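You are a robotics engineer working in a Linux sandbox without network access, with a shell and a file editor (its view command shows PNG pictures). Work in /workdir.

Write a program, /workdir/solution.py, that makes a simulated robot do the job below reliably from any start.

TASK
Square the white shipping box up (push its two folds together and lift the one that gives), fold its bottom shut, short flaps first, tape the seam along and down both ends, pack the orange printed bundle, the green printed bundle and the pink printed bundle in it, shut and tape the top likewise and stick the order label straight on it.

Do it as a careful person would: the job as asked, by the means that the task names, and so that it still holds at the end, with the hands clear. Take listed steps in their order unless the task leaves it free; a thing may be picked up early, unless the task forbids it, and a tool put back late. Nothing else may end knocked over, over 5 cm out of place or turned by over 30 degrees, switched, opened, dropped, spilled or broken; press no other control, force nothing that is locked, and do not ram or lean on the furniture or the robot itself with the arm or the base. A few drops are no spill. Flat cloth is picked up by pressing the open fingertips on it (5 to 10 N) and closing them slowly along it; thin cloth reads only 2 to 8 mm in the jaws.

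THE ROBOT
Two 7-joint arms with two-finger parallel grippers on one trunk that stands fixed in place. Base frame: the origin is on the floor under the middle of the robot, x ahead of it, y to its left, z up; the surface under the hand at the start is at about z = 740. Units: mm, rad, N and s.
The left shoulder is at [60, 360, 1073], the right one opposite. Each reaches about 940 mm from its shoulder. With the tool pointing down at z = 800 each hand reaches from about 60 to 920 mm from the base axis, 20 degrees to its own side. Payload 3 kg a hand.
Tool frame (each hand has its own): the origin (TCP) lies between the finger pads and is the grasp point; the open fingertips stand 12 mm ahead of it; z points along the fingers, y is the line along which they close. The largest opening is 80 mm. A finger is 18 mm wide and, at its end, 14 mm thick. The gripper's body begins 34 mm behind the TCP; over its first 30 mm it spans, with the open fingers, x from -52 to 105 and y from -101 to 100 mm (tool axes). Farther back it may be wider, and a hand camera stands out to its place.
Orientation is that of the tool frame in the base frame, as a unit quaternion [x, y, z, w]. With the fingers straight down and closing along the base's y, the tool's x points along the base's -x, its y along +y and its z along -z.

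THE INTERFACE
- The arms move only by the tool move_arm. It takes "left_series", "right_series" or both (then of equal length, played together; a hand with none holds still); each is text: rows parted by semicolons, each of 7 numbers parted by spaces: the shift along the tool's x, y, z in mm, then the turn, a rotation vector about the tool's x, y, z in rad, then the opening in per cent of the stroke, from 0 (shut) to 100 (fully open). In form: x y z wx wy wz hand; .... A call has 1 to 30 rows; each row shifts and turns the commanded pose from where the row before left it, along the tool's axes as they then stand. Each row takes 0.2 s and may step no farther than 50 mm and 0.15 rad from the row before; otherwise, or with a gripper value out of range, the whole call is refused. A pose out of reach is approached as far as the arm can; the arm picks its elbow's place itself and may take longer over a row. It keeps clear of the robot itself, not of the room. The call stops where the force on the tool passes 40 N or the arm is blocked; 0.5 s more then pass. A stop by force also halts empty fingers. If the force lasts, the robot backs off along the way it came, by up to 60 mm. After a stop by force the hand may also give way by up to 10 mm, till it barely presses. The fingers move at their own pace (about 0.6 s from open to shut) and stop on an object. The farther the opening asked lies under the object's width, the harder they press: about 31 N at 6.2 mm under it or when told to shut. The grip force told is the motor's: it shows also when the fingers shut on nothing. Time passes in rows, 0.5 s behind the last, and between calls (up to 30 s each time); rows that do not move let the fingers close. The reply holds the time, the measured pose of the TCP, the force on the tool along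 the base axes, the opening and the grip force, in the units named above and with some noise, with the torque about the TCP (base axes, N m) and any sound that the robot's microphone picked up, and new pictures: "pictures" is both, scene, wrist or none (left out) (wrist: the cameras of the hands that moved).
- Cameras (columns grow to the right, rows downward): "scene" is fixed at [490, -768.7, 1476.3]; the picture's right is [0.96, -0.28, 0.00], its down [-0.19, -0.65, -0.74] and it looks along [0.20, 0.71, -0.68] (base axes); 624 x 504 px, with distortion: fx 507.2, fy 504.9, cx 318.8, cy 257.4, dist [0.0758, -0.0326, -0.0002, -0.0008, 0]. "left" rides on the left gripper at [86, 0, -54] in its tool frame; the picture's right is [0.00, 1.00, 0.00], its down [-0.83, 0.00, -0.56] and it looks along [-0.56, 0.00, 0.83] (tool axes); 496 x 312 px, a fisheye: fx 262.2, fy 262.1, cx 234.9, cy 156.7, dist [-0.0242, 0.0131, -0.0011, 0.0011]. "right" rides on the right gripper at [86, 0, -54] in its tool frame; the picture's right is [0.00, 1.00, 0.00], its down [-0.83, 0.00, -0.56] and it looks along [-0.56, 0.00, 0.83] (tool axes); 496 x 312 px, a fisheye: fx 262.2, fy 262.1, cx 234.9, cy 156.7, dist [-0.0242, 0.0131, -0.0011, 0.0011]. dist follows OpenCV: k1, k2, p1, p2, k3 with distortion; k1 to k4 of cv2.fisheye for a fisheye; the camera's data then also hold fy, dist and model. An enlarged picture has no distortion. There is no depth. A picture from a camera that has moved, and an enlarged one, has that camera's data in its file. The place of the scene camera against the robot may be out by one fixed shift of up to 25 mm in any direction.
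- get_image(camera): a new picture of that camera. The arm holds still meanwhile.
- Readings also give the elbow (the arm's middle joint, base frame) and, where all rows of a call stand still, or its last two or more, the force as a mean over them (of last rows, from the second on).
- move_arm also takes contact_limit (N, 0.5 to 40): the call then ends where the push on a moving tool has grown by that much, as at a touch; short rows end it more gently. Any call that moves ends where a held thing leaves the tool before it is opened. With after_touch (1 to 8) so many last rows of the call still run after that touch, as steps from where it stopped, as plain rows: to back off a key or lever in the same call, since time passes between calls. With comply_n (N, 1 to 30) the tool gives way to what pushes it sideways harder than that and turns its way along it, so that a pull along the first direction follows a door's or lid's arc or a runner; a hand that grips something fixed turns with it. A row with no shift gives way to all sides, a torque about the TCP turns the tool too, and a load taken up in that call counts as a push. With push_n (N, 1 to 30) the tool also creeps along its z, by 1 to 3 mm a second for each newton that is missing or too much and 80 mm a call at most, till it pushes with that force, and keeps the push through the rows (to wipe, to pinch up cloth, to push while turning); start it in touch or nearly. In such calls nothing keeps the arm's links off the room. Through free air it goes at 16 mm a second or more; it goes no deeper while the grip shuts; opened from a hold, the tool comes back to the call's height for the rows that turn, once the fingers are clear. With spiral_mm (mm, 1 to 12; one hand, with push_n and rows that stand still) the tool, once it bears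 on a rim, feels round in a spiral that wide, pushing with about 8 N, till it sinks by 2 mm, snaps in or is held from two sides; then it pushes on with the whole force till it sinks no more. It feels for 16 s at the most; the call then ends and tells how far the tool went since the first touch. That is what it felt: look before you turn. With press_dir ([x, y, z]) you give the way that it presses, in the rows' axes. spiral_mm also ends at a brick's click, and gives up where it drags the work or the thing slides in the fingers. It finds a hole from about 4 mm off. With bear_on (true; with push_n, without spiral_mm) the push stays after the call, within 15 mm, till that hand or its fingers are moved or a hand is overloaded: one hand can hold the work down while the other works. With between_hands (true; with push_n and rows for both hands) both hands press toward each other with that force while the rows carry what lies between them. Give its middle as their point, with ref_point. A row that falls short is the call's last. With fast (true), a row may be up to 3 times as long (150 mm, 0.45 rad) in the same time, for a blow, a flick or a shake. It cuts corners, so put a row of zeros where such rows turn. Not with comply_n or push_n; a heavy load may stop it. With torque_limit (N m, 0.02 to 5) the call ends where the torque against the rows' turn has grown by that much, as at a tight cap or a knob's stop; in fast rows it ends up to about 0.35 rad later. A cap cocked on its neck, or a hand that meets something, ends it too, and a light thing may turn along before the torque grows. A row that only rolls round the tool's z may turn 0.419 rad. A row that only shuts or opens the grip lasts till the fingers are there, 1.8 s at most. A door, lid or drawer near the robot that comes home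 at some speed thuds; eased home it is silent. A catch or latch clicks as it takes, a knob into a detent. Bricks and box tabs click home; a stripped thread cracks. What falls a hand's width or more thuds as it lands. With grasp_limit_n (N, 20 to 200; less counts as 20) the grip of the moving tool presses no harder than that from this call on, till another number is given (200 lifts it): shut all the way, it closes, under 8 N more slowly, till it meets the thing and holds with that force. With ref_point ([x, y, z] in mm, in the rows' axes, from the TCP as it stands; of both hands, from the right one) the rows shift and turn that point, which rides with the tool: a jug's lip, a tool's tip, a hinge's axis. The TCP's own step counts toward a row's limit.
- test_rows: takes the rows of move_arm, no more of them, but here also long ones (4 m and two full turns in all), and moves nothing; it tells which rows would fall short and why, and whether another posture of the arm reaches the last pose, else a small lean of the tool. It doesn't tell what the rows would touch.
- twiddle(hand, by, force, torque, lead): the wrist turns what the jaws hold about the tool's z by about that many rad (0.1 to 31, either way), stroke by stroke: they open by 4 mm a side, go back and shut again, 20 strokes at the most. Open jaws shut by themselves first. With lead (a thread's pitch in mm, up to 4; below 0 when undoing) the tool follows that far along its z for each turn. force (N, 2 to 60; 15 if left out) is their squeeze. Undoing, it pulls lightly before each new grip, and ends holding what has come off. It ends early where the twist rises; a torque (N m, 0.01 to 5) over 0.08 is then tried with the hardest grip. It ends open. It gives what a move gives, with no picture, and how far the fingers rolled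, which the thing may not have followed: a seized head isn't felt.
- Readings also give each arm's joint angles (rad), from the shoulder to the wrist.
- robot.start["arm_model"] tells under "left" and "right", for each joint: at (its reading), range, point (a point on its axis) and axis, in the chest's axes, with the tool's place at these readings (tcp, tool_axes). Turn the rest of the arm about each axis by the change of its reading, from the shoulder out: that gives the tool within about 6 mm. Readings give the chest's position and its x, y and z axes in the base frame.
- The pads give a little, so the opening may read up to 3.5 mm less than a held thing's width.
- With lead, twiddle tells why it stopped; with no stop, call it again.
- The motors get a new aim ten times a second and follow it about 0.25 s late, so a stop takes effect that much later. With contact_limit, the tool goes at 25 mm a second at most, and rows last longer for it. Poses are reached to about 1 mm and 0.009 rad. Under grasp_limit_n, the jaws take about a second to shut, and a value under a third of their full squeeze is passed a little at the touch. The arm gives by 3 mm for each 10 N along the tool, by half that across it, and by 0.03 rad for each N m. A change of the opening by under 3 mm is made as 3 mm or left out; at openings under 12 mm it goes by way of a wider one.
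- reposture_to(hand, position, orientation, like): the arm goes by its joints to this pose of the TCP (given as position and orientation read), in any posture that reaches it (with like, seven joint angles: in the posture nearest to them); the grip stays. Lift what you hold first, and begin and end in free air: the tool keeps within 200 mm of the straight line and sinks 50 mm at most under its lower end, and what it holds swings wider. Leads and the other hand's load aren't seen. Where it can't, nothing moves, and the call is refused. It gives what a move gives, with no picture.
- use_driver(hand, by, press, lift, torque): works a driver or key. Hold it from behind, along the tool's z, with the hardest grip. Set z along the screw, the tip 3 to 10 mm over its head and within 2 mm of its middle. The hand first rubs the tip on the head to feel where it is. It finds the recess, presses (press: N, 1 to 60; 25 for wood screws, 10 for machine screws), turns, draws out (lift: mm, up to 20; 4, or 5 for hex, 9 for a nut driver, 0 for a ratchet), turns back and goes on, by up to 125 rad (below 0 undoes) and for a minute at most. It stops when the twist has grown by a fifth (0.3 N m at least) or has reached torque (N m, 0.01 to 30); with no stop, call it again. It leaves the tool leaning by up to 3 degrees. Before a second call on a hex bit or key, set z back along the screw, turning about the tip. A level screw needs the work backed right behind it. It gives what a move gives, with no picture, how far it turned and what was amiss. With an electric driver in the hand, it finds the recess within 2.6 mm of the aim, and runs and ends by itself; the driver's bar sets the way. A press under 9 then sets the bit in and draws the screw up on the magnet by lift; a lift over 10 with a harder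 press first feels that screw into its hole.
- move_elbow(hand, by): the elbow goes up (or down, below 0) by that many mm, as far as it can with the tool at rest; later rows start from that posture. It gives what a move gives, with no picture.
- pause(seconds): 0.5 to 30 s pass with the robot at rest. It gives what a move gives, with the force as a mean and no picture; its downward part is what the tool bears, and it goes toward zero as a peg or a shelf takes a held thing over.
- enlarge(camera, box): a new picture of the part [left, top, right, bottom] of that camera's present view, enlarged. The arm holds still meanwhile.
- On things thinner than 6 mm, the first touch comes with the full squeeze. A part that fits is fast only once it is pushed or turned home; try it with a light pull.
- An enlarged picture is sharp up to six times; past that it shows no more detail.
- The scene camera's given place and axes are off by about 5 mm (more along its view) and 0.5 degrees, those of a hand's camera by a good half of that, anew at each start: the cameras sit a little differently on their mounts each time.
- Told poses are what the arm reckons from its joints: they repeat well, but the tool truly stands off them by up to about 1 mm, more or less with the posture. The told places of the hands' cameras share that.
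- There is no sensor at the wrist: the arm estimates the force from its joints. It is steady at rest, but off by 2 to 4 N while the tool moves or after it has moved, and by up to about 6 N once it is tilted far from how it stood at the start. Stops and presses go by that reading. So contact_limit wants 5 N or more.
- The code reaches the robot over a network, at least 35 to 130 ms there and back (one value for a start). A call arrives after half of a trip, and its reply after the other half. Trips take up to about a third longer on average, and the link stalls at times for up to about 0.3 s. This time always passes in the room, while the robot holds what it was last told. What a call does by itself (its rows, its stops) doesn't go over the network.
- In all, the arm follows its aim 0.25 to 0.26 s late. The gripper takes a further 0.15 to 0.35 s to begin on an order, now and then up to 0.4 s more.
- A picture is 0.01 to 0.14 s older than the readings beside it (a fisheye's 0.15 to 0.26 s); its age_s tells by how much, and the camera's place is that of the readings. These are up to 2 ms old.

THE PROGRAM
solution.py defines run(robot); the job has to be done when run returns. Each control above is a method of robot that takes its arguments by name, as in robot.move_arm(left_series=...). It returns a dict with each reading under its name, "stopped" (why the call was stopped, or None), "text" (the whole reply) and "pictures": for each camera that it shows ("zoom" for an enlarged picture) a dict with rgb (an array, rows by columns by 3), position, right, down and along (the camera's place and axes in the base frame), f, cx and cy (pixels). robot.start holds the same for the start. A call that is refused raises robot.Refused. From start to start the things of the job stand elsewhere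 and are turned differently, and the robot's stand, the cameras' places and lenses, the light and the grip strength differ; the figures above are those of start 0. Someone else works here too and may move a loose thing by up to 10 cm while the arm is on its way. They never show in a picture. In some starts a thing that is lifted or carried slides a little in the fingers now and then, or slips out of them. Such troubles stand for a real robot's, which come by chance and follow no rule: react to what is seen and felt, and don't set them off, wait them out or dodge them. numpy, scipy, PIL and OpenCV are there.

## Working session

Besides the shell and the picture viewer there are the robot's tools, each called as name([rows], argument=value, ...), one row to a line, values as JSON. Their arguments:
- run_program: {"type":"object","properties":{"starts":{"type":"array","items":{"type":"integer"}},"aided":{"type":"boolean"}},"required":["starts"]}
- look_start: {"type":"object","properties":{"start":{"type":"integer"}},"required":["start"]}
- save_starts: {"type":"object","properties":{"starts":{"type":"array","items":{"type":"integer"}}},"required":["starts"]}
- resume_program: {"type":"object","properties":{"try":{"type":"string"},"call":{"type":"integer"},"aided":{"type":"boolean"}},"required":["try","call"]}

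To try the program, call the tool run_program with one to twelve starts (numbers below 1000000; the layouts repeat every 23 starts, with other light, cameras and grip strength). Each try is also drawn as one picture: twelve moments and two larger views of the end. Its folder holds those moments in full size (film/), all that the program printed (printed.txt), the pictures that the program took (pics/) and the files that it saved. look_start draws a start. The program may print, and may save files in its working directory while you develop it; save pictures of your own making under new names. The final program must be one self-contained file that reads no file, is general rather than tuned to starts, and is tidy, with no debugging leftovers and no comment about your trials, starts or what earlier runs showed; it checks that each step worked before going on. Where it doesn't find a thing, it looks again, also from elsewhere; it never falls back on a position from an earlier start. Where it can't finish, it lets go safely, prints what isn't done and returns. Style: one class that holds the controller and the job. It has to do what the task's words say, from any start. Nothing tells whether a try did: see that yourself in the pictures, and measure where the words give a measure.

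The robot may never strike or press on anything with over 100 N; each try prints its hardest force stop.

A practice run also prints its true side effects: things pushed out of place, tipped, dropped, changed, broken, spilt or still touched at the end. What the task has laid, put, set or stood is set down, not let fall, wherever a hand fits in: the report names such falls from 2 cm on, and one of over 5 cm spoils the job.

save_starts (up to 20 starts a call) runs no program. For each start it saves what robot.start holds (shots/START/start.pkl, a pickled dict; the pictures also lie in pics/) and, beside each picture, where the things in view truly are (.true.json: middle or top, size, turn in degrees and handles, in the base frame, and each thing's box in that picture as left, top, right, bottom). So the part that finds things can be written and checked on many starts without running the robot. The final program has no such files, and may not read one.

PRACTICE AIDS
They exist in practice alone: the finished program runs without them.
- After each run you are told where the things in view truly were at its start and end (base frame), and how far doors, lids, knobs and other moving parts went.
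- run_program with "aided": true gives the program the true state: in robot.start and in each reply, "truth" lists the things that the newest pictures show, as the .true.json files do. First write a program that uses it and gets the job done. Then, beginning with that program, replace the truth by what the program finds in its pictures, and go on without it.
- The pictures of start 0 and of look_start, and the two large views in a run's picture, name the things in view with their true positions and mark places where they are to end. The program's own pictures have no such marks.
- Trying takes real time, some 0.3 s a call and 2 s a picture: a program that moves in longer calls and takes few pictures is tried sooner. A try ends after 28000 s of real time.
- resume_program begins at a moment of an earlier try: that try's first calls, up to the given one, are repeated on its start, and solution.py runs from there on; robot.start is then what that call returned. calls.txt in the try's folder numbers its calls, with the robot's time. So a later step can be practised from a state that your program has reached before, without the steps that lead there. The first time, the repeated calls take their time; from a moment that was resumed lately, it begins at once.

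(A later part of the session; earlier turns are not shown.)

```bash
cd /workdir; sed -n 1,370p src/e_job.py
```

```text
    # ------------------------------------------------------------ squaring up

    def place_for_flat(self):
        def merit(spot):
            way = [self.box + (spot - self.box) * part for part in np.linspace(0.1, 1.0, 10)]
            room = min(clearance(spot, 215.0, 70.0, self.things), 55.0)
            return room + 3 * min(10.0, *(clearance(on, 215.0, 126.0, self.things) for on in way)) - abs(spot[1] - 20.0) / 10
        return max((np.array([self.table_edge + 77.0, y, -90.0]) for y in np.arange(-180.0, 160.0, 5.0)), key=merit)

    def lay_out(self):
        """Slide the flat box under two fingertips to where both folds are free."""
        def press(hand, spot, height):
            centre, u, _ = axes(spot, height)
            return resting(centre - SIDE[hand] * 120.0 * u, Z, downward(-SIDE[hand] * u))

        for _ in range(4):
            goal = self.place_for_flat()
            if np.all(np.abs(self.box - goal) < [12.0, 20.0, 3.0]):
                return
            self.travel(900.0, *(press(hand, self.box, 770.0) for hand in HANDS))
            self.both(press, [(self.box, 770.0)])
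            self.both(press, [(self.box, TABLE + 4.0)], step=5.0, settle=2)
            self.both(press, [(goal, TABLE + 4.0)], step=8.0, swing=2.0, settle=1)
            self.both(press, [(goal, 770.0)], step=10.0)
            self.box = goal
            self.look_at_box('flat')
        raise RuntimeError('the flat box does not slide into place')

    def open_flat(self):
        """Push the folds together, lift the one that gives and bend the creases past square."""
        self.lay_out()
        centre, u, n = axes(self.box, TABLE + 3.0)
        hinge = centre - (WIDE - LONG) / 2 * u

        def on_fold(hand, long_up, short_up, squeeze, lean=0.0, slide=0.0, lift=0.0):
            pivot = hinge + slide * u + lift * Z
            short = cos(short_up) * u + sin(short_up) * Z
            folds = {'left': pivot + LONG * (sin(long_up) * Z - cos(long_up) * u), 'right': pivot + WIDE * short}
            inward = SIDE[hand] * unit(folds['right'] - folds['left'])
            spread = long_up + short_up
            point = folds[hand] + (squeeze - 1.2 * CARD * sin(spread / 2)) * inward
            if hand == 'left':
                rotation, above_tip = downward(-u, lean), 1.0
                point = point + np.interp(spread, [60, 100], [0, 8]) * short
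            else:
                rotation, above_tip = downward(u, np.interp(spread, [100, 142], [0, 13])), 4.0
            return point + rotation @ [FINGER_HALF, 0.0, above_tip - TIP], rotation, 0.0

        self.both(on_fold, [(0, 2, -9, 0, 0, 120), (0, 2, -9, 0, 0, 30)])
        self.both(on_fold, [(0, 2, -9)], step=8.0)
        self.both(on_fold, [(0, 2, 10)], step=3.0, settle=1)
        self.both(on_fold, [(0, 6, 10), (0, 12, 9), (0, 20, 6), (4, 22, 6)], step=4.0)
        self.both(on_fold, [(10, 30, 3), (15, 35, 3), (25, 45, 3, 10, 10), (35, 55, 3, 20, 25), (42, 65, 3, 28, 35),
                            (46, 74, 3, 35, 35), (50, 80, 3, 40, 35), (55, 87, 3, 47, 35)], step=8.0, settle=1)
        self.trace('open130')
        self.wait(30)
        self.both(on_fold, [(49, 84, 2, 41, 35), (42, 81, 2, 35, 35), (30, 77, 2, 28, 35), (20, 73, 2, 20, 35),
                            (10, 69, 2, 12, 35), (1, 65, 2, 8, 35)], step=8.0, settle=1)
        self.trace('down')
        self.move(left=shifted(self.aim['left'], -14 * u), right=on_fold('right', 1, 65, -12, 0, 35), step=4.0)
        self.move(left=shifted(self.aim['left'], 200 * Z - 10 * u),
                  right=shifted(self.aim['right'], 30 * u + 150 * Z), step=20.0)
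        self.trace('free')
        self.box = np.array([*(hinge - 70.0 * u)[:2], self.box[2]])

    @staticmethod
    def clamp(point, outward, axis, roll, tilt):
        """Open fingertips against a wall; at roll 0 the camera is up and the wrist raised by tilt."""
        rotation = turn(axis, roll) @ frame(-cos(tilt) * outward - sin(tilt) * Z, Z)
        return point - rotation @ [FINGER_HALF * np.clip(tilt / 7.0, -1, 1), 0.0, TIP], rotation, 75.0

    def unclamp(self):
        """Lower the box between the hands until it stands, and part them."""
        self.move(*(shifted(self.aim[hand], -150.0 * Z) for hand in HANDS), step=5.0, contact_limit=8, may_stop=True)
        self.move(*(shifted(self.aim[hand], 40.0 * SIDE[hand] * Y) for hand in HANDS), step=5.0, may_stop=True)

    def stand_up(self):
        """Take the lying sleeve between both hands and stand it on its top flaps."""
        centre, u, n = axes(self.box)
        start = centre + 80.0 * (1 / sin(self.corner) - 1) * cos(self.corner) * u
        goal = np.array([self.table_edge + 97.0, np.clip(-10.0, centre[1] - 60.0, centre[1] + 60.0), self.box[2]])
        end = axes(goal)[0] + 32.0 * n

        def on_end(hand, part, apart, lift=0.0):
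            height = 129.0 * sin(90 * part) + 112.0 * cos(90 * part) + 12.0 * min(1, 8 * part, 8 * (1 - part))
            middle = start + (end - start) * part + (TABLE + 2.0 + height + lift) * Z
            return self.clamp(middle - SIDE[hand] * apart * u, -SIDE[hand] * u, -u, 90 * part - 60, 25.0)

        for hand in HANDS:
            self.rise(1100.0, hand)
            self.repose(hand, on_end(hand, 0, 260.0, 270.0), 'tip')
        self.both(on_end, [(0, 200.0, 60.0), (0, 180.0)], step=30.0)
        self.trace('near')
        for apart in 144.0, 139.0, 135.0, 132.0, 129.0:
            self.both(on_end, [(0, apart)], step=4.0, settle=1)
            if max(np.linalg.norm(self.force(hand)) for hand in HANDS) > 27.0:
                break
        self.log('squeezed', apart, self.force('left'))
        self.put_down = self.unclamp
        self.both(on_end, [(part, apart) for part in np.linspace(0, 1, 17)], settle=1)
        self.put_down = None
        self.trace('up')
        self.both(on_end, [(1, 165.0)], step=4.0)
        self.both(on_end, [(1, 240.0, 150.0)])
        self.box = goal
        self.go_home()

    def on_long_flap(self, hand, spot, corner, height, opening):
        """The waypoint for pinching a long flap of the upturned box from above."""
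        centre, u, n = axes(spot, height)
        across = sin(corner) * n + cos(corner) * u
        return centre + SIDE[hand] * ((WIDE / 2 + CARD / 2) * across - 90.0 * u), downward(-SIDE[hand] * u, 10.0), opening

    def take_long_flaps(self, corner):
        spot = self.box
        self.move(*(shifted(self.aim[hand], (1040.0 - self.aim[hand][0][2]) * Z) for hand in HANDS))
        self.travel(1040.0, *(self.on_long_flap(hand, spot, corner, 1040.0, 50.0) for hand in HANDS))
        self.both(self.on_long_flap, [(spot, corner, 1010.0, 50.0)])
        self.both(self.on_long_flap, [(spot, corner, 974.0, 50.0)], step=5.0, contact_limit=12)
        self.grip(0.0, *HANDS)
        self.trace('pinched')
        if min(map(self.width, HANDS)) < 0.8:
            raise RuntimeError('the long flaps are not in the fingers')
        self.both(self.on_long_flap, [(spot, corner, 984.0, 0.0)], step=5.0)

    def leave_long_flaps(self):
        self.move(*(shifted(self.aim[hand], -10.0 * Z) for hand in HANDS), step=5.0, settle=1)
        self.grip(60.0, *HANDS)
        self.rise(1040.0, step=25.0)

    def square(self):
        """Shear the standing box by its long flaps until it stays square by itself."""
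        def shear(*corners):
            self.both(self.on_long_flap, [(self.box, corner, 984.0, 0.0) for corner in np.linspace(*corners, 8)],
                      step=8.0, settle=1)

        for attempt in range(4):
            if abs(self.corner - 90.0) < 3.0:
                return
            farthest = 132.0 if attempt and self.corner < 90.0 else self.corner
            self.take_long_flaps(self.corner)
            shear(self.corner, farthest)
            self.wait(30 if attempt else 1)
            shear(farthest, 90.0)
            self.leave_long_flaps()
            self.look_at_box('upturned')
        raise RuntimeError('the box does not stay square')

    # ------------------------------------------------------------ folding

    def fold_short_bottom(self):
        """Press both short flaps far into the upturned box, so that they stay shut."""
        self.square()
        centre, u, n = axes(self.box, CREASES['bottom'][0])

        def on_flap(hand, inward, up):
            point = centre - SIDE[hand] * (LONG / 2 - inward + 40.0) * u + up * Z
            return point + TIP * Z, downward(-n), 100.0

        self.travel(1040.0, *(on_flap(hand, -26, 50) for hand in HANDS))
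        self.both(on_flap, [(-26, 50)])
        self.both(on_flap, [(8, 45), (20, 25), (22, 0), (19, -20), (15, -36)], step=6.0, settle=1)
        self.trace('fold')
        self.wait(30)
        self.both(on_flap, [(22, 0), (20, 60), (10, 150)], step=12.0)

    def place_for_box(self):
        """Where the right arm can tape both ends and the hands have room at the gun and the bundles."""
        def cost(spot):
            crowding = (max(0.0, 18.0 - clearance(spot, HALF_LONG, HALF_WIDE, self.things))
                        + max(0.0, self.things['gun'][1] + 243.0 - spot[1]))
            return sum(self.grasp_for(colour, spot)[0] for colour in COLOURS) + 8 * crowding + abs(spot[1] + 70.0) / 5

        x = np.clip(655.0, self.table_edge + 110.0, self.table_edge + 130.0)
        return min((np.array([x, y, bearing([x, y] - SHOULDER['right'][:2]) - 41.0]) for y in np.arange(-140.0, 41.0, 10.0)),
                   key=cost)

    def carry_box(self):
        """Carry the upturned box by its long flaps to where the rest of the job is done."""
        def carry():
            self.take_long_flaps(90.0)
            self.put_down = self.leave_long_flaps
            self.both(self.on_long_flap, [(spot, 90.0, 984.0, 0.0) for spot in np.linspace(self.box, goal, 15)], step=20.0)
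            self.box = goal.copy()
            self.release()

        def arrived():
            self.look_at_box('half shut')
            return np.all(np.abs(self.box - goal) < [12.0, 15.0, 4.0])

        goal = self.place_for_box()
        self.persist(carry, arrived)

    def behind_long_flap(self, hand, end, shut, reach, lean, gap=0.0):
        """Shut fingers on a long flap's outside, reach mm from its crease; shut is 0 upright, 90 closed."""
        centre, u, n = axes(self.box, CREASES[end][1])
        out = SIDE[hand] * n
        rotation = downward(out, lean)
        crease = centre + (WIDE / 2 + CARD / 2) * out + 45.0 * u
        flap, normal = cos(shut) * Z - sin(shut) * out, sin(shut) * Z + cos(shut) * out
        if shut < -lean:
            edge = crease + FLAP * flap + (CARD / 2 + gap) * rotation[:, 0]
            return edge + rotation @ [FINGER_HALF, 0.0, FLAP - reach - TIP], rotation, 0.0
        return resting(crease + reach * flap + (CARD / 2 + gap) * normal, normal, rotation)

    def fold_long_bottom(self):
        def on_flap(hand, *stage):
            return self.behind_long_flap(hand, 'bottom', *stage)

        self.travel(1040.0, *(on_flap(hand, 0, 62, 15, 18) for hand in HANDS))
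        self.both(on_flap, [(0, 62, 15, 14)], step=30.0)
        self.both(on_flap, [(shut, np.interp(shut, [45, 90], [62, 48]), 15 + shut / 9, -shut / 45)
                            for shut in range(0, 91, 10)], step=6.0, settle=1)
        self.trace('closed')
        self.wait(30)
        self.take_over_flaps('bottom')

    def on_seam(self, end, along, aside, swivel, lean, gap, opening):
        """The left hand's waypoint for holding the shut flaps; swivel 0 has the wrist aside, 90 at the near end."""
        centre, u, n = axes(self.box, CREASES[end][1] + CARD / 2 + gap)
        return resting(centre + along * u + aside * n, Z, downward(turn(Z, swivel) @ n, lean), opening)

    def take_over_flaps(self, end):
        """Set the left hand astride the seam's near end, so that it holds both flaps and frees the right."""
        def astride(shut, gap=0.0):
            return self.on_seam(end, -112, 58 * (1 - sin(shut)), 90, 8, 58 * cos(shut) + gap, 60)

        self.move(right=self.behind_long_flap('right', end, 90, 48, 25, -6), step=3.0)
        self.move(left=[self.behind_long_flap('left', end, shut, 50, 25, 3) for shut in (75, 60, 45, 30, 15)]
                  + [self.behind_long_flap('left', end, 10, 110, 25, 20)], step=10.0)
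        self.trace('let up')
        self.move(left=[shifted(astride(0, 60), 60 * axes(self.box)[2]), astride(0, 40), astride(10)], step=25.0)
        self.move(left=[astride(shut) for shut in range(20, 81, 10)] + [astride(90, -7)], step=5.0, settle=1)
        self.trace('astride')
        self.move(right=shifted(self.aim['right'], 60 * Z), step=15.0)
        self.trace('held')
        self.look_at_held_flaps(end)

    def fold_short_top(self):
        """Press the short flaps far in, one after the other, each with the hand that has the shorter way."""
        centre, u, _ = axes(self.box, CREASES['top'][0])

        def on_flap(hand, end, inward, up):
            point = centre + end * (LONG / 2 - inward - FINGER_HALF) * u + up * Z
            return resting(point, Z, reaching(hand, point + TIP * Z, downward(-u))[1])

        nearer = 'left' if centre[1] + 150.0 * u[1] > 0.0 else 'right'
        for hand, end in (nearer, 1), ('left', -1):
            self.go_home(*(other for other in HANDS if other != hand))
            self.travel(970.0, **{hand: on_flap(hand, end, -38, 100)})
            self.move(**{hand: on_flap(hand, end, -38, 100)})
            self.move(**{hand: on_flap(hand, end, -38, 61)}, step=5.0, contact_limit=10)
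            self.move(**{hand: [on_flap(hand, end, *stage) for stage in ((0, 58), (16, 42), (22, 15), (22, -19))]},
                      step=6.0, settle=1)
            self.trace('shorts')
            self.wait(30)
            self.move(**{hand: [on_flap(hand, end, *stage) for stage in ((22, 0), (20, 60), (10, 120))]}, step=12.0)

    def fold_long_top(self):
        """Shut the long flaps; the right hand keeps the short ones down till the first lies over them."""
        centre, _, n = axes(self.box, CREASES['top'][0])

        def on_long(hand, *stage):
            return self.behind_long_flap(hand, 'top', *stage)

        def over_shorts(height):
            return centre - 25.0 * n + (height - centre[2] + TIP) * Z, downward(-n), 0.0

        self.travel(950.0, left=on_long('left', -79, 66, 25, 20), right=over_shorts(900.0))
        self.move(right=over_shorts(830.0))
        self.move(right=over_shorts(778.0), step=5.0, settle=1, contact_limit=15, may_stop=True)
        self.trace('clamp')
        raising = [(shut, 66, 25, -1) for shut in range(-79, 1, 10)]
        self.move(left=on_long('left', -79, 66, 25, 15), step=20.0)
        self.move(left=[on_long('left', *stage) for stage in raising]
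                  + [on_long('left', shut, 62, 25 + shut / 2, -1) for shut in range(10, 41, 10)], step=6.0, settle=1)
        self.trace('p40')
        self.move(right=[over_shorts(900.0), shifted(over_shorts(960.0), -100.0 * n)], step=15.0)
        self.move(left=[on_long('left', shut, 78 - 0.4 * shut, 57 - 0.3 * shut, -2) for shut in range(50, 91, 10)],
                  step=6.0, settle=1)
        self.trace('p90')
        self.move(right=[shifted(on_long('right', -79, 66, 25, 20), 100.0 * Z), on_long('right', -79, 66, 25, 15)], step=20.0)
        self.move(right=[on_long('right', *stage) for stage in raising]
                  + [on_long('right', shut, np.interp(shut, [40, 90], [62, 48]), 25, -2) for shut in range(10, 91, 10)],
                  step=6.0, settle=1)
        self.trace('q90')
        self.wait(30)
        self.take_over_flaps('top')

    # ------------------------------------------------------------ taping

    def on_gun(self, lift, opening=None, back=0.0):
        centre, u, _ = axes(self.things['gun'], GUN_HEIGHT + lift)
        return centre + turn(Z, bearing(u)) @ GUN_GRIP - back * u, downward(-u, GUN_LEAN), opening

    def gun_route(self):
        """The way from the lying gun to where it hangs head down by the box; the jaws stay level."""
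        centre, u, n = axes(self.box, 1150.0)
        start, end = self.on_gun(300.0), centre + 147.0 * u - 96.0 * n
        route = [self.on_gun(20.0), start]
        for part, yawed, pitch in (0.3, 0.35, 0), (0.6, 0.7, 0), (0.8, 0.9, 15), (1, 1, 35), (1, 1, 90):
            yaw = (1 - yawed) * self.things['gun'][2] + yawed * (self.box[2] - 90.0)
            route.append((start[0] + (end - start[0]) * part, turn(Z, yaw) @ turn(Y, pitch) @ downward(-X, GUN_LEAN)))
        return route

    def make_room_at_gun(self):
        """If the label feeder is in the hand's way, slide the gun a little by the top of its handle."""
        centre, u, _ = axes(self.things['gun'])
        shifts = [distance * turn(Z, angle) @ u for distance in range(0, 40, 4) for angle in (90, 120, 150, 180)]
        feeder = {'label': self.things['label']}
        shift = next((shift for shift in shifts
                      if clearance([*(centre + 59.0 * u + shift)[:2], bearing(u)], 39.0, 101.0, feeder) > 3.0), None)
        if shift is None:
            raise RuntimeError('there is no room for the hand at the tape gun')
        if not shift.any():
            return
        top = self.on_gun(15.0, back=8.0)[0], downward(-u), 70.0
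        self.travel(900.0, right=top)
        self.move(right=shifted(top, 40.0 * Z))
        self.move(right=top, step=8.0, settle=1)
        self.grip(0.0, 'right')
        self.move(right=shifted(top[:2], shift + 2.0 * unit(shift)), step=4.0, settle=1, may_stop=True)
        self.grip(70.0, 'right')
        self.things['gun'][:2] += shift[:2]
        self.look_at('gun', 'right', 1030.0)

    def grip_gun(self):
        """Shut the right hand on the gun's handle; tell whether it is in the fingers."""
        self.look_at('gun', 'right', 1030.0)
        self.make_room_at_gun()
        self.travel(900.0, right=self.on_gun(0.0, 70.0, 9.0))
        if not (self.move(right=self.on_gun(50.0, back=9.0), settle=1, may_stop=True) and self.sees_gun_below()
                and self.move(right=self.on_gun(0.0, back=9.0), step=5.0, settle=1, contact_limit=12, may_stop=True)):
            return False
        self.grip(36.0, 'right')
        self.move(right=self.on_gun(0.0, back=-4.0), step=2.0, settle=1, may_stop=True)
        self.trace('at gun', False)
        self.grip(0.0, 'right')
        in_hand = downward(-X, GUN_LEAN).T
        self.held = in_hand @ (ROLLER - GUN_GRIP), in_hand
        return self.holds('right', GUN_HANDLE)

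    def fetch_gun(self):
        """Bring the gun over the box, anew if it slips, while the left hand keeps the flaps down; return where it lay."""
        hold, place = self.aim['left'], None
        for _ in range(5):
            self.go_home('right')
            self.move(left=hold, step=3.0)
            if self.grip_gun():
                place = self.things['gun'].copy() if place is None else place
                self.put_down = partial(self.lay_gun, place)
                if self.move(right=self.gun_route(), step=15.0, swing=5.0, settle=1, may_stop=True):
                    self.true_up('right')
                    return place
                self.release()
            self.move(left=hold, right=(None, None, 70.0), settle=4, may_stop=True)
        raise RuntimeError('the tape gun does not stay in the hand')

    def lay_gun(self, place):
        """Lay the gun down at a place, if it is still in the hand."""
        self.things['gun'] = place.copy()
        route = self.gun_route()[::-1]
        for attempt in range(3):
            if not self.holds('right', GUN_HANDLE):
                break
            nearest = np.argmin([Rotation.from_matrix(self.aim['right'][1].T @ stage[1]).magnitude() for stage in route])
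            self.rise(1060.0, 'right', step=15.0, may_stop=True)
            if attempt:
                self.repose('right', self.on_gun(340.0), 'home')
            if self.move(right=route[-2 if attempt else nearest:], step=15.0, swing=5.0, may_stop=True):
```

```bash
cd /workdir; sed -n 371,731p src/e_job.py
```

```text
                self.move(right=self.on_gun(0.0), step=4.0, settle=1, may_stop=True)
                break
        self.grip(70.0, 'right')
        self.held = self.put_down = None
        self.rise(900.0, 'right', step=25.0)

    def return_gun(self, place):
        """Put the gun back, picking it up first if it has slipped on the way."""
        self.log_gun()
        if self.held is None and not self.grip_gun():
            raise RuntimeError('the tape gun is not in the fingers')
        self.lay_gun(place)

    def with_gun(self, end, along, up, lean=0.0, twist=0.0):
        """The waypoint that puts the roller's axis over the seam.

        Lean tips the handle toward the robot. Twist turns the hand further about itself, which loads
        the roller against a wall even where the handle pries the jaws apart.
        """
        centre, u, n = axes(self.box, CREASES[end][1] + CARD / 2)
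        rotation = turn(n, -lean) @ frame(-n, -Z) @ self.held[1].T
        return centre + along * u + up * Z - rotation @ self.held[0], turn(n, -twist) @ rotation

    def roller(self, end):
        """How far along the seam and how high over it the roller is, by the pose that the arm tells."""
        (place, rotation), (centre, u, _) = self.pose('right'), axes(self.box, CREASES[end][1] + CARD / 2)
        return (place + rotation @ self.held[0] - centre) @ np.column_stack([u, Z])

    def tape_far_end(self, end):
        """Stick the tape to the far end and roll it up over the edge."""
        at, face, n = partial(self.with_gun, end), HALF_LONG + ROLLER_RADIUS, axes(self.box)[2]
        lean = next((lean for lean in range(-8, 8, 2) if stretch('right', at(face + 10, -TAPE_END, lean)) < REACH), 8)
        self.move(right=at(face + 12, 30), step=15.0, swing=5.0)
        for enough in 0.85, 1.1, 1.4:
            self.move(right=at(face + 12, -TAPE_END, lean), step=12.0, swing=4.0)
            self.move(right=at(face + 6, -TAPE_END, lean), step=5.0, settle=2)
            self.heard, free = '', self.torque('right') @ n
            for twist in np.linspace(0.0, -10.0 * enough, 5):
                self.move(right=at(face - 7, -TAPE_END, lean, twist), step=3.0, swing=1.0, settle=2)
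                if free - self.torque('right') @ n > enough:
                    break
            self.move(right=at(face - 7, -8, lean, twist), step=3.0)
            self.log('far %d' % lean, twist, free - self.torque('right') @ n, self.heard.replace('rip', 'r').replace(', ', ''))
            if self.hears('rip'):
                self.move(right=[at(face - 7, 4, lean / 2), at(face - 7, 20), at(HALF_LONG - 10, 20)], step=3.0, swing=2.0, settle=2)
                return
            self.move(right=at(face + 12, -8, lean), step=5.0, swing=2.0)
        raise RuntimeError('the tape does not stick to the far end')

    def tape_seam(self, end):
        """Feel for the flaps, which tells how far the gun has crept in the jaws, and roll along the seam."""
        at, free, height = partial(self.with_gun, end), self.force('right')[2], 20.0
        while self.force('right')[2] - free < 6.0:
            height -= 2.0
            if height < -6.0:
                raise RuntimeError('the tape gun does not meet the flaps')
            self.move(right=at(HALF_LONG - 10, height), settle=2)
        crept = self.roller(end)[1] - ROLLER_RADIUS + 0.4
        self.log('crept', crept, self.force('right')[2] - free)
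        self.held = self.held[0] + crept * self.held[1][:, 0], self.held[1]
        self.move(right=at(75, 8.5, -6), step=8.0, swing=2.0)
        self.hold_taped_part(end)
        self.log(self.heard.replace('rip', 'r').replace(', ', ''))
        self.heard = ''
        self.move(right=[at(along, 8.5 - lean / 25, lean) for along, lean in ((0, 0), (-40, 10), (-80, 20), (3 - HALF_LONG, 30))],
                  step=8.0)
        self.log(self.heard.replace('rip', 'r').replace(', ', ''))
        if self.hears('snap') or not self.hears('rip'):
            raise RuntimeError('the tape does not run along the seam')

    def tape_near_end(self, end):
        """Swing the handle down round the near edge and roll the tape down; return how far in the roller is pushed."""
        at, face, u = partial(self.with_gun, end), -HALF_LONG - ROLLER_RADIUS, axes(self.box)[1]
        self.move(right=[at(3 - HALF_LONG - 22 * sin(over), 21 * cos(over) - 11, np.interp(over, [0, 90], [30, END_LEAN]))
                         for over in range(15, 91, 15)], step=12.0, swing=4.0, settle=2)
        for enough in 6.0, 8.0, 10.0:
            self.heard, free = '', self.force('right') @ u
            for push in range(1, 14, 2):
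                self.move(right=at(face + push, -11, END_LEAN), step=3.0, settle=2)
                if free - self.force('right') @ u > enough:
                    break
            self.heard = ''
            self.move(right=at(face + push + 1, -TAPE_END, END_LEAN), step=3.0, settle=2)
            self.log('near', push, free - self.force('right') @ u, self.roller(end)[1], self.heard.replace('rip', 'r').replace(', ', ''))
            if self.hears('rip'):
                return push
            self.move(right=[at(face - 7, up, END_LEAN) for up in (-TAPE_END, -11)], step=5.0, settle=2)
        raise RuntimeError('the tape does not stick to the near end')

    def cut_tape(self, end, push):
        """Tip the blade against the near end until the tape is heard to part."""
        along = push - 1 - HALF_LONG - ROLLER_RADIUS
        self.move(right=self.with_gun(end, along, 2 - TAPE_END, 46), step=10.0, swing=3.0, settle=2)
        self.heard = ''
        for lean, twist in (40, 0), (38, 3), (37, 6), (36, 9), (35, 12), (32, 12):
            self.move(right=self.with_gun(end, along, 2 - TAPE_END, lean, twist), step=10.0, swing=3.0, settle=2)
            if 'snap' in self.heard:
                break
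        self.log('cut at' if 'snap' in self.heard else 'NOT CUT', lean)
        self.move(right=self.with_gun(end, along - 50, 2 - TAPE_END, lean), step=5.0, swing=2.0)
        self.leave_box_top()
        self.move(right=[self.with_gun(end, along - 50, 60, lean), self.with_gun(end, -100, 70, 15)], step=15.0, swing=5.0)
        if not self.hears('snap'):
            raise RuntimeError('the tape is not cut')

    def tape(self, end):
        """Run one strip up the far end, along the seam and down the near end, and cut it."""
        place = self.fetch_gun()
        self.log_gun()
        self.tape_far_end(end)
        self.tape_seam(end)
        self.cut_tape(end, self.tape_near_end(end))
        self.persist(partial(self.return_gun, place), partial(self.sees_gun_at, place))
        self.look_at_box(end + ' shut')
        if not self.sees_tape(end):
            raise RuntimeError('the tape is not seen along the seam')

    def hold_taped_part(self, end):
        """Take the left hand out of the gun's way and hold the box behind the roller."""
        _, u, n = axes(self.box)
        beside = self.on_seam(end, 10, 58, 0, 35, 30, 20)
        self.move(left=[shifted(self.aim['left'], 30 * Z), shifted(self.aim['left'], 60 * Z + 200 * n),
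                        shifted(beside, 140 * n + 40 * Z), beside])
        self.move(left=self.on_seam(end, 10, 58, 0, 35, -9, 20), step=6.0, settle=1)
        self.trace('rehold')

    def leave_box_top(self):
        self.move(left=[shifted(self.aim['left'], 30 * Z), shifted(self.aim['left'], 100 * Z + 150 * Y - 30 * X)], step=25.0)
        self.go_home('left')

    # ------------------------------------------------------------ packing

    def turn_over(self):
        """Take the box between both hands and roll it onto its taped bottom."""
        centre, u, n = axes(self.box)

        def on_wall(hand, height, apart, part, back=0.0):
            point = centre + height * Z + SIDE[hand] * apart * n - back * X
            return self.clamp(point, SIDE[hand] * n, n, 180 * (part - 1), 58 * part - 22)

        for hand in HANDS:
            self.rise(1100.0, hand)
            self.repose(hand, on_wall(hand, 1130.0, 200.0, 0, 70.0), 'turn')
        self.both(on_wall, [(970.0, 140.0, 0), (853.0, 100.0, 0)], step=30.0)
        self.both(on_wall, [(853.0, HALF_WIDE - 6, 0)], step=4.0, settle=2)
        self.trace('squeezed')
        self.put_down = self.unclamp
        self.both(on_wall, [(935.0, HALF_WIDE - 6, 0)], step=10.0)
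        self.both(on_wall, [(935.0, HALF_WIDE - 6, part) for part in np.linspace(0, 1, 33)])
        self.both(on_wall, [(808.0, HALF_WIDE - 6, 1)], step=10.0, settle=1)
        self.both(on_wall, [(800.0, HALF_WIDE - 6, 1)], step=3.0, settle=2)
        self.put_down = None
        self.trace('over')
        self.both(on_wall, [(800.0, 100.0, 1)], step=4.0)
        self.both(on_wall, [(950.0, 200.0, 1)])
        self.go_home()

    def spread(self):
        """Bend the long top flaps outward, to give the hand room."""
        centre, u, n = axes(self.box, CREASES['top'][1])

        def on_flap(hand, outward, up, lean=0.0):
            rotation = downward(SIDE[hand] * n, lean)
            return centre + SIDE[hand] * (WIDE / 2 + CARD / 2 + outward) * n + up * Z - TIP * rotation[:, 2], rotation, 0.0

        self.travel(970.0, *(on_flap(hand, -22, 120, 15) for hand in HANDS))
        self.both(on_flap, [(-22, 58, 15)], step=20.0)
        self.both(on_flap, [(-5, 58, 12), (15, 52, 8), (30, 38, 4), (38, 18), (36, 0), (32, -18), (27, -32)],
                  step=6.0, settle=3)
        self.trace('spread')
        self.both(on_flap, [(36, 0), (38, 70), (60, 130)], step=10.0)

    def grasp_for(self, colour, box):
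        """Choose a hand, an end of the bundle and a lean; return their cost, the hand, its pose and the bundle's in it."""
        spot, choices = self.things[colour], []
        others = {name: where for name, where in self.things.items() if name != colour}
        for hand, flip, (pitch, roll, off_centre) in product(HANDS, (0.0, 180.0), GRASPS):
            centre, far, _ = axes([*spot[:2], spot[2] + flip], TABLE + 12.0)
            tip, rotation = centre - off_centre * far, turn(far, roll) @ downward(far, pitch, -far)
            place, rotation = reaching(hand, tip - TIP * rotation[:, 2], rotation)
            lift = max(0.0, np.abs(rotation[2, :2]) @ [FINGER_HALF, 42.0] - 9.0)
            grip = place + lift * Z, rotation
            lying = rotation.T @ frame(np.cross(rotation[:, 1], far), far)
            held = lying @ [off_centre, 0.0, 2.0 - lift] + TIP * Z, lying
            joint, lean = last_joint(hand, grip), np.degrees(np.arccos(-rotation[2, 2]))
            faults = [stretch(hand, grip) - REACH - 6.0, joint - 105.0, -200.0 - joint, lean - 18.0,
                      4.0 - clearance([*tip[:2], spot[2]], FINGER_HALF, 42.0, others),
                      (10.0 - hand_clearance(grip, {'box': box, 'label': self.things['label']})) / 2]
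            cost = lean + off_centre / 3 + 10 * (hand == 'right') + stretch(hand, grip) / 100 + 5 * np.maximum(faults, 0.0).sum()
            choices.append((cost, hand, grip, held))
        return min(choices, key=lambda choice: choice[0])

    def pick_bundle(self, colour):
        """Lift a bundle off the table; return the hand that has it."""
        nearer = 'left' if self.things[colour][1] > 0.0 else 'right'
        self.go_home()
        self.look_at(colour, nearer, 1000.0)
        _, hand, grip, held = self.grasp_for(colour, self.box)
        if hand != nearer:
            self.go_home(nearer)
        self.travel(960.0, **{hand: (*grip, 70.0)})
        self.move(**{hand: shifted(grip, 30.0 * Z)}, step=30.0, settle=1)
        self.move(**{hand: grip}, step=5.0, settle=1, contact_limit=10)
        self.grip(0.0, hand)
        self.trace('gripped')
        if not self.holds(hand, BUNDLE[1]):
            raise RuntimeError('the %s bundle is not in the fingers' % colour)
        self.held, self.put_down = held, partial(self.return_bundle, hand, grip)
        self.move(**{hand: shifted(grip, 30.0 * Z)}, step=8.0)
        self.rise(990.0, hand, step=20.0)
        return hand

    def return_bundle(self, hand, grip):
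        """Lay the bundle, if it is still in the hand, where it was taken from."""
        if self.holds(hand, BUNDLE[1]):
            self.travel(990.0, **{hand: grip}, step=20.0, swing=5.0)
            self.move(**{hand: shifted(grip, 60.0 * Z)}, step=20.0)
            self.move(**{hand: grip}, step=5.0, contact_limit=8, may_stop=True)

    def with_bundle(self, aside, height, roll):
        """The waypoint that has the held bundle's middle over the box, its far end a little down."""
        centre, u, n = axes(self.box, height)
        rotation = turn(u, roll) @ turn(n, 9.0) @ frame(Z, u) @ self.held[1].T
        return centre + aside * n - rotation @ self.held[0], rotation

    def lay_in(self, colour):
        """Lay a bundle in the box; the second one also nudges the first against the wall."""
        enter, leave, roll = {'orange': (40, 40, 8), 'green': (-8, 8, 0), 'pink': (-40, -40, -8)}[colour]
        hand = self.pick_bundle(colour)
        self.travel(990.0, **{hand: self.with_bundle(enter, 960.0, roll)}, step=20.0, swing=5.0, settle=1)
        self.look_at_held_bundle(hand, colour)
        self.move(**{hand: self.with_bundle(enter, 950.0, roll)}, step=12.0, swing=4.0)
        self.move(**{hand: self.with_bundle(enter, 815.0, roll)}, step=12.0)
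        self.move(**{hand: self.with_bundle(enter, 775.0, roll)}, step=4.0, contact_limit=5, may_stop=True)
        if leave != enter:
            self.move(**{hand: [shifted(self.aim[hand], 3.0 * Z + aside * axes(self.box)[2]) for aside in (0, leave - enter)]},
                      step=3.0, settle=1)
        self.trace('low')
        self.grip(60.0, hand)
        self.held = self.put_down = None
        self.rise(990.0, hand, step=20.0)
        self.trace('out')

    def pack(self, colour):
        self.persist(partial(self.lay_in, colour), partial(self.sees_packed, colour))
        del self.things[colour]

    # ------------------------------------------------------------ labelling

    @staticmethod
    def with_label(point, forward, pitch, opening):
        """Fingers pointing forward and down by pitch, closing from above and below."""
        return point, frame(cos(pitch) * forward - sin(pitch) * Z, np.cross(Z, forward)), opening

    def peel_label(self):
        self.look_at('label', 'right', 1020.0)
        centre, forward, _ = axes(self.things['label'], LABEL_HEIGHT)
        bar = centre - 36.0 * forward

        def at_bar(back, up, pitch, opening):
            return self.with_label(bar + up * Z - back * (cos(32) * forward - sin(32) * Z), forward, pitch, opening)

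        self.travel(950.0, right=at_bar(130, 80, 90, 50.0))
        self.move(right=[at_bar(98, 22, 32, 50.0), at_bar(48, 2, 32, 50.0)], step=25.0, swing=5.0)
        self.move(right=at_bar(18, 2, 32, 50.0), step=4.0, settle=1, contact_limit=12)
        self.grip(0.0, 'right')
        self.move(right=at_bar(22, 20, 32, 0.0), step=3.0)
        self.move(right=at_bar(18, 122, 32, 0.0), step=5.0)
        self.move(right=at_bar(70, 190, 45, 0.0), step=15.0, swing=5.0, settle=1)
        self.trace('peeled')
        if self.sees_label_on_feeder():
            raise RuntimeError('the label does not come off the feeder')

    def stick_label(self):
        """Lay the label along one flap from its far edge, let go, and rub it down."""
        self.go_home('left')
        self.peel_label()
        centre, u, n = axes(self.box, CREASES['top'][1] + CARD / 2)
        centre = centre - LABEL_ASIDE * n

        def over_box(along, up, pitch, opening=0.0):
            return self.with_label(centre + along * u + up * Z, u, pitch, opening)

        self.move(right=[over_box(-15, 180, 45), over_box(-7, 120, 45)], step=15.0, swing=4.0, settle=3)
        self.move(right=over_box(-7, 86, 45), step=3.0, settle=2)
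        self.move(right=[over_box(57 - 105.5 * cos(angle), 105.5 * sin(angle), pitch)
                         for angle, pitch in ((45, 46), (35, 50), (25, 56), (18, 62))], step=4.0, settle=2)
        self.trace('laid')
        self.grip(25.0, 'right')
        self.move(right=[over_box(-60, 33, 70, 25.0), over_box(-80, 38, 80, 25.0)], step=3.0)
        self.move(right=over_box(-90, 100, 90, 0.0), step=8.0)
        self.trace('let go')
        pats = [resting(centre + along * u + up * Z, Z, downward(n), 0.0)
                for along in range(42, -43, -28) for up in (12, -3, -3, 12)]
        self.move(right=[shifted(pats[0], 40.0 * Z), pats[0]], step=20.0)
        self.move(right=pats[1:], step=8.0)
        self.trace('rubbed')

    # ------------------------------------------------------------ the job

    def release(self):
        """Put down what is being carried."""
        put_down, self.put_down = self.put_down, None
        if put_down:
            with suppress(RuntimeError):
                put_down()

    def let_go(self):
        """Put down what is being carried, open the hands and take them out of the way."""
        self.release()
        self.held = None
        self.move(*((None, None, max(60.0, self.opening[hand])) for hand in HANDS), settle=4, may_stop=True)
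        self.go_home()

    def persist(self, step, is_done):
        """Try a step until it is seen to be done, letting go after a mishap."""
        trouble = 'it has no effect'
        for _ in range(4):
            try:
                step()
            except RuntimeError as error:
                trouble = str(error)
                self.log('\n  RETRY', step, error)
                self.let_go()
            if is_done():
                return
        raise RuntimeError(trouble)

    def advance(self, step, result):
        """Try a step until the box is seen in the state that it leads to."""
        self.persist(step, partial(self.sees_box, result, self.state))

    def steps(self):
        return [('find the things', self.survey),
                ('open the flat box', partial(self.advance, self.open_flat, 'sleeve')),
                ('stand it bottom up', partial(self.advance, self.stand_up, 'upturned')),
                ('fold the short bottom flaps', partial(self.advance, self.fold_short_bottom, 'half shut')),
                ('carry it to its place', self.carry_box),
                ('fold the long bottom flaps', self.fold_long_bottom),
                ('tape the bottom', partial(self.tape, 'bottom')),
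                ('turn it over', partial(self.advance, self.turn_over, 'upright')),
                ('spread the top flaps', partial(self.advance, self.spread, 'spread')),
                *(('pack the %s bundle' % colour, partial(self.pack, colour)) for colour in COLOURS),
                ('fold the short top flaps', partial(self.advance, self.fold_short_top, 'spread')),
                ('fold the long top flaps', self.fold_long_top),
                ('tape the top', partial(self.tape, 'top')),
                ('stick the label on', partial(self.persist, self.stick_label, self.sees_label_on_box)),
                ('take the hands away', self.go_home)]

    def work(self):
        steps = self.steps()
        for index, (name, step) in enumerate(steps):
            try:
                step()
            except (RuntimeError, self.robot.Refused) as error:
                print('Could not %s: %s.' % (name, error))
                print('Not done:', ', '.join(left for left, _ in steps[index:]) + '.')
                with suppress(RuntimeError, self.robot.Refused):
                    self.let_go()
                return
        print('The box is packed, taped and labelled.')
```

```bash
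cd /workdir; cat src/y_aids.py src/y_exp.py src/z_dev.py; cat dev/lg.py dev/ed.py dev/ends.py dev/final.py
```

```text
    def look(s, *hands):
        s.T = {}; super().look(*hands); s.k += 1; s.qs = []
        import sys; tag = sys._getframe(1).f_code.co_name.replace('look_at_', '')
        pickle.dump(dict(pictures={h: {k: v for k, v in p.items() if k != 'tones'} for h, p in zip(hands or HANDS, s.pictures)}, truth=s.T, held=s.held, things=s.things,
                         reading={k: v for k, v in s.reading.items() if k not in ('pictures', 'arm_model')}, box=s.box), open('v%02d_%s.pkl' % (s.k, tag), 'wb'))
    def find(s, *a, **k):
        r = super().find(*a, **k); s.qs.append('%.2f' % r[2]); return r
    def true_corner(s):
        for n, k in (('left wall', 1), ('right wall', 1), ('back wall', -1)):
            t = s.T.get('white shipping box ' + n)
            if t: return t['now'] if k > 0 else 180 - t['now']
    def err(s, name):
        t = s.T.get({'gun': 'red tape gun', 'label': 'order label'}.get(name, name + ' printed bundle'))
        if not t: return s.things[name].round()
        e = s.things[name] - [*(t['handles'][0] if name == 'gun' else t['centre'])[:2], t['yaw'] + 90 * (name == 'label')]; e[2] = (e[2] + 90) % 180 - 90
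        return 'e%s' % e.round().astype(int)
    def search(s, *names):
        try: super().search(*names)
        finally: print('   search v%d' % s.k, *s.qs, *[s.err(n) for n in names if n in s.things])
    def look_at(s, name, *a):
        g = s.things[name].copy()
        try: super().look_at(name, *a)
        finally: print('   %s v%d' % (name, s.k), *s.qs, s.err(name), 'MOVED %s' % (s.things[name] - g) if np.abs(s.things[name] - g)[:2].max() > 12 else '')
    def look_at_box(s, *states):
        g = s.box.copy()
        try: super().look_at_box(*states)
        finally: print('   %s v%d' % (s.state, s.k), *s.qs, s.box, 'd%s' % (s.box - g).round().astype(int), 'c%.0f' % (s.corner or 0), s.true_corner() if s.state in ('sleeve', 'upturned', 'half shut') else '', brief(s.T.values()) if s.state in ('half shut', 'spread') and 0 else '')
    def log_gun(s):
        if s.held is not None: s.T = {}; s.note(s.robot.get_image(camera='scene')); s.gun_in_hand(True)
    last = np.zeros(6)
    def gun_in_hand(s, changes=False):
        t = s.T.get('red tape gun')
        if t:
            p, R = s.pose('right'); Q = s.held[1].T @ R.T; now = np.r_[Q @ (np.array(t['handles'][0]) - p) + GUN_GRIP, Q @ (np.array(t['centre']) - p) + GUN_GRIP - [93, 18, 0]]
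            if not changes or np.abs(now - s.last).max() > 2.5: s.last = now; print('   gun in hand #%d t%.0f' % (s.robot.n, s.reading['time']), now.round().astype(int), 'g%.0f' % s.reading['right_gripper_force'], s.reading['right_ft_torque'], s.force('right'), p.astype(int))
    def look_at_held_bundle(s, hand, colour):
        h = s.held
        try: super().look_at_held_bundle(hand, colour)
        finally:
            p, R = s.pose(hand); t = s.T.get(colour + ' printed bundle')
            if t: print(' true slip', h[1].T @ (R.T @ (np.array(t['centre']) - p) - h[0]), t['tilt'])
    def log_label(s):
        t = s.T.get('order label'); c, u, n = axes(s.box)
        if t: print('   label at', round((t['centre'] - c) @ u), round((t['centre'] - c) @ n), t['centre'][2], t['yaw'] + 90 - s.box[2], t['tilt'])
    def log_box(s, colour):
        c, u, n = axes(s.box)
        print('    ', [(t['name'][0], round((t['centre'] - c) @ u), round((t['centre'] - c) @ n), t['centre'][2], round(t['yaw'] - s.box[2]), t['tilt']) for t in s.T.values() if 'bundle' in t['name'] and np.linalg.norm((t['centre'] - c)[:2]) < 150])
    def look_at_ends(s, end):
        c, u, n = axes(s.box, CREASES[end][1])
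        s.go_home()
        s.travel(CREASES[end][1] + 110, left=(c - 190 * u + 10 * n, downward(-u)), settle=1)
        s.look('left'); s.go_home('left')
        s.travel(CREASES[end][1] + 110, right=(c + 215 * u - 30 * n, downward(-n, 22, -u)), settle=1)
        s.look('right'); s.go_home('right')
    def tape(s, end): super().tape(end); s.look_at_ends(end)

import pickle, os, inspect
VERBOSE = 0
import builtins, io
def print(*a, **k):
    b = io.StringIO(); builtins.print(*a, **k, file=b); t = b.getvalue(); open('detail.txt', 'a').write(t)
    if not QUIET or any(w in t for w in ('!!', 'FAILED', 'RETRY', 'NOT CUT', 'MOVED', '== end')): builtins.print(t.strip()[:260] if QUIET else t, end='\n' if QUIET else '')
np.set_printoptions(precision=1, suppress=True, linewidth=200)
class Proxy:
    def __init__(s, robot, n): s.r, s.n, s.Refused, s.start = robot, n, robot.Refused, robot.start
    def __getattr__(s, name):
        f = getattr(s.r, name)
        def g(**k):
            s.n += 1
            return f(**k)
        return g
def brief(truth):
    o = []
    for t in truth:
        n = t['name']
        if n == 'white shipping box': o.insert(0, 'BOX%s y%.0f t%.0f' % ([int(v) for v in t['centre']], t['yaw'], t['tilt']))
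        elif 'now' in t: o.append(''.join(w[0] for w in n.split()[3:]).replace('bw', 'Bw') + '=%.0f' % t['now'])
    return ' '.join(sorted(o))
class Dev(Packer):
    k = 0; T = {}; margin = {}
    def note(s, reply):
        r = super().note(reply)
        if 'truth' in reply: s.T = {**s.T, **{t['name']: t for t in reply['truth']}}; s.seen = reply['truth']
        lo, hi = np.array([-2.86,-1.73,-2.86,0.1,-2.86,-0.58,-3.65]), np.array([2.86,1.73,2.86,3.04,2.86,3.12,2.08])
        for h in HANDS:
            if h + '_joint angles' in reply:
                q = np.array(reply[h + '_joint angles']); m = np.minimum(q - lo, hi - q)
                if m.min() < s.margin.get(h, (9,))[0]: s.margin[h] = (round(float(m.min()), 2), 'j%d' % (m.argmin() + 1), s.robot.n)
        if reply.get('stopped') and 'changed' not in reply['stopped'] or 'out of reach' in reply['text']: print('  !! call', s.robot.n, reply.get('stopped'), [t[:200] for t in reply['text'].split('\n') if 'out of reach' in t])
        with open('log.txt', 'a') as f: f.write('%d t%.0f %s %s | %s\n' % (s.robot.n, s.reading['time'], [x.function for x in inspect.stack()[1:6] if x.function not in ('move', 'both', 'note')][0], ' | '.join(' '.join(('%s f%s w%.0f j%s' % (s.pose(h)[0].round().astype(int), s.force(h), s.width(h), np.array(s.reading[h + '_joint angles']))).split()) for h in HANDS), reply.get('heard') or ''))
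        if 'thud' in str(reply.get('heard')): print('  !! thud at', s.robot.n)
        return r
    def move(s, *a, **k):
        ok = super().move(*a, **k)
        for h in HANDS:
            d = s.pose(h)[0] - s.aim[h][0]; e = np.degrees(Rotation.from_matrix(s.pose(h)[1].T @ s.aim[h][1]).magnitude())
            if np.linalg.norm(d) > 4 + 0.8 * np.linalg.norm(s.force(h)) or e > 4: print('  ?? call', s.robot.n, h, d, '%.1f deg' % e, s.force(h), repr(s.reading['text'][:VERBOSE]))
        if GUNLOG and s.held is not None and s.width('right') > 15 and s.width('right') < 30:
            s.T = {}; s.note(s.robot.get_image(camera='scene')); s.gun_in_hand(True)
        return ok
    def log(s, *a): print('', *['%.2f' % v if isinstance(v, (float, np.floating)) else getattr(getattr(v, 'func', v), '__name__', v) for v in a], end=';')
    def show(s, tag):
        o = [tag, '#%d' % s.robot.n, 't=%.0f' % s.reading['time']]
        for h in HANDS: o.append('%s%s f%s w%.0f' % (h[0].upper(), np.round(s.pose(h)[0]).astype(int), s.force(h), s.width(h)) + ' j%.1f,%.1f,%.1f' % tuple(s.reading[h + '_joint angles'][4:]))
        print(' '.join(' '.join(o).split()), s.heard[-30:])
    def trace(s, tag, pic=None):
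        if TRACE or pic: s.show(tag)
        if TRACE > 1 if pic is None else pic:
            rep = s.note(s.robot.get_image(camera='scene')); s.k += 1
            cv2.imwrite('s%02d_%s.png' % (s.k, tag), rep['pictures']['scene']['rgb'][:, :, ::-1])
            if 'truth' in rep: print('     ', brief(rep['truth']))
#AIDS
def run(robot):
    first, n = 0, 0
    if RESUME:
        n, d = pickle.load(open('/workdir/runs/%s/at_%s.pkl' % RESUME, 'rb')); first = [a for a, *_ in STEPS].index(RESUME[1])
    p = Dev(Proxy(robot, n))
    if RESUME:
        p.__dict__.update(d); p.reading.update(robot.start)
        for h in HANDS:
            if np.linalg.norm(p.pose(h)[0] - p.aim[h][0]) > 3 + 0.45 * np.linalg.norm(p.force(h)): print('resync', h); p.aim[h] = p.pose(h)
    for name, fn in STEPS[first:]:
        pickle.dump((p.robot.n, {k: v for k, v in p.__dict__.items() if k not in ('robot', 'pictures', 'put_down')}), open('at_%s.pkl' % name, 'wb'))
        print('==', name, p.robot.n, *['%s%s' % (h[0], m) for h, m in p.margin.items() if m[0] < 0.1]); p.margin = {}
        if name == STOP: return
        try: fn(p)
        except (RuntimeError, robot.Refused) as e:
            import traceback
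            print('FAILED', e, [(f.name, f.lineno) for f in traceback.extract_tb(e.__traceback__)][1:]); p.trace('failed', True); print([p.reading[h + '_joint angles'] for h in HANDS]); return
    print('== end', p.robot.n, p.margin)
import sys, re
# lg.py try first last [l|r|b] : compact log
t, a, b = sys.argv[1], int(sys.argv[2]), int(sys.argv[3]); w = sys.argv[4] if len(sys.argv) > 4 else 'r'
for line in open('/workdir/runs/%s/log.txt' % t):
    n = int(line.split()[0])
    if a <= n <= b:
        head, r, heard = line.rstrip('\n').split('|'); name = head.split()[2]; l = head[head.index('['):]
        f = lambda s: re.sub(r'\[ ', '[', s if 'j' in w else s[:s.index(' j[')]).strip()
        print(n, name[:9], *([f(l)] if w[0] in 'lb' else []), *([f(r)] if w[0] in 'rb' else []), heard.replace('rip', 'r').replace(', ', ''))
def sub(f, a, b, n=1):
    f='/workdir/src/'+{'a':'a_head.py','b':'b_vision.py','c':'c_ctrl.py','d':'d_look.py','e':'e_job.py','y':'y_aids.py','z':'z_dev.py'}.get(f,f)
    s=open(f).read(); assert s.count(a)>=1, (f,a); assert n==0 or s.count(a)==1, ('many',f,a); open(f,'w').write(s.replace(a,b))
def cut(f, a, b, new):
    f='/workdir/src/'+{'a':'a_head.py','b':'b_vision.py','c':'c_ctrl.py','d':'d_look.py','e':'e_job.py','y':'y_aids.py','z':'z_dev.py'}.get(f,f)
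    s=open(f).read(); assert s.count(a)==1,(a,s.count(a)); i=s.index(a); j=s.index(b,i+1) if b else len(s); open(f,'w').write(s[:i]+new+s[j:])
from lib import *
ims=[]
for run in sys.argv[1:]:
    for f in sorted(glob.glob('/workdir/runs/%s/v*ends.pkl'%run)):
        d=pickle.load(open(f,'rb')); (h,c),=d['pictures'].items(); top=913.7 if 'green' in d['things'] else 834.5
        o,u,n=axes(d['box'],top); s=-1 if h=='left' else 1; k=1.3
        a=np.arange(-85,85,1/k); b=np.arange(15,-100,-1/k)
        x,y=project(c,o+s*137.5*u+a[None,:,None]*n+b[:,None,None]*Z)
        im=np.ascontiguousarray(cv2.remap(c['rgb'],x.astype(np.float32),y.astype(np.float32),cv2.INTER_CUBIC)[:,:,::-1])
        for z in range(0,100,10): cv2.line(im,(0,int((15+z)*k)),(12 if z%50==0 else 5,int((15+z)*k)),(0,255,255),1)
        cv2.putText(im,'%s %s %s'%(run.split('start')[1],'bot' if top>900 else 'top','near' if s<0 else 'far'),(14,10),0,0.4,(255,0,0),1); ims.append(im)
mont(ims,min(8,len(ims)))
import glob, re, sys
src = ''.join(open(f).read().rstrip('\n') + '\n\n' + '\n' * ('c_' in f[-9:-6] and 0) for f in sorted(glob.glob('/workdir/src/[a-x]_*.py')))
lines = [l for l in src.split('\n') if not re.match(r'\s*self\.(trace|log|log_\w+)\(', l)]
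src = '\n'.join(lines).rstrip('\n') + '\n\n\ndef run(robot):\n    Packer(robot).work()\n'
src = re.sub(r'\n{3,}(    [#@d])', r'\n\n\1', src)
src = re.sub(r'\n{2,}(class |def |# ------)', r'\n\n\n\1', src)
compile(src, 'solution.py', 'exec'); assert 'self.log' not in src and 'self.trace' not in src
open(sys.argv[1] if len(sys.argv) > 1 else '/workdir/solution.py', 'w').write(src); print(len(src.split('\n')), 'lines')
```

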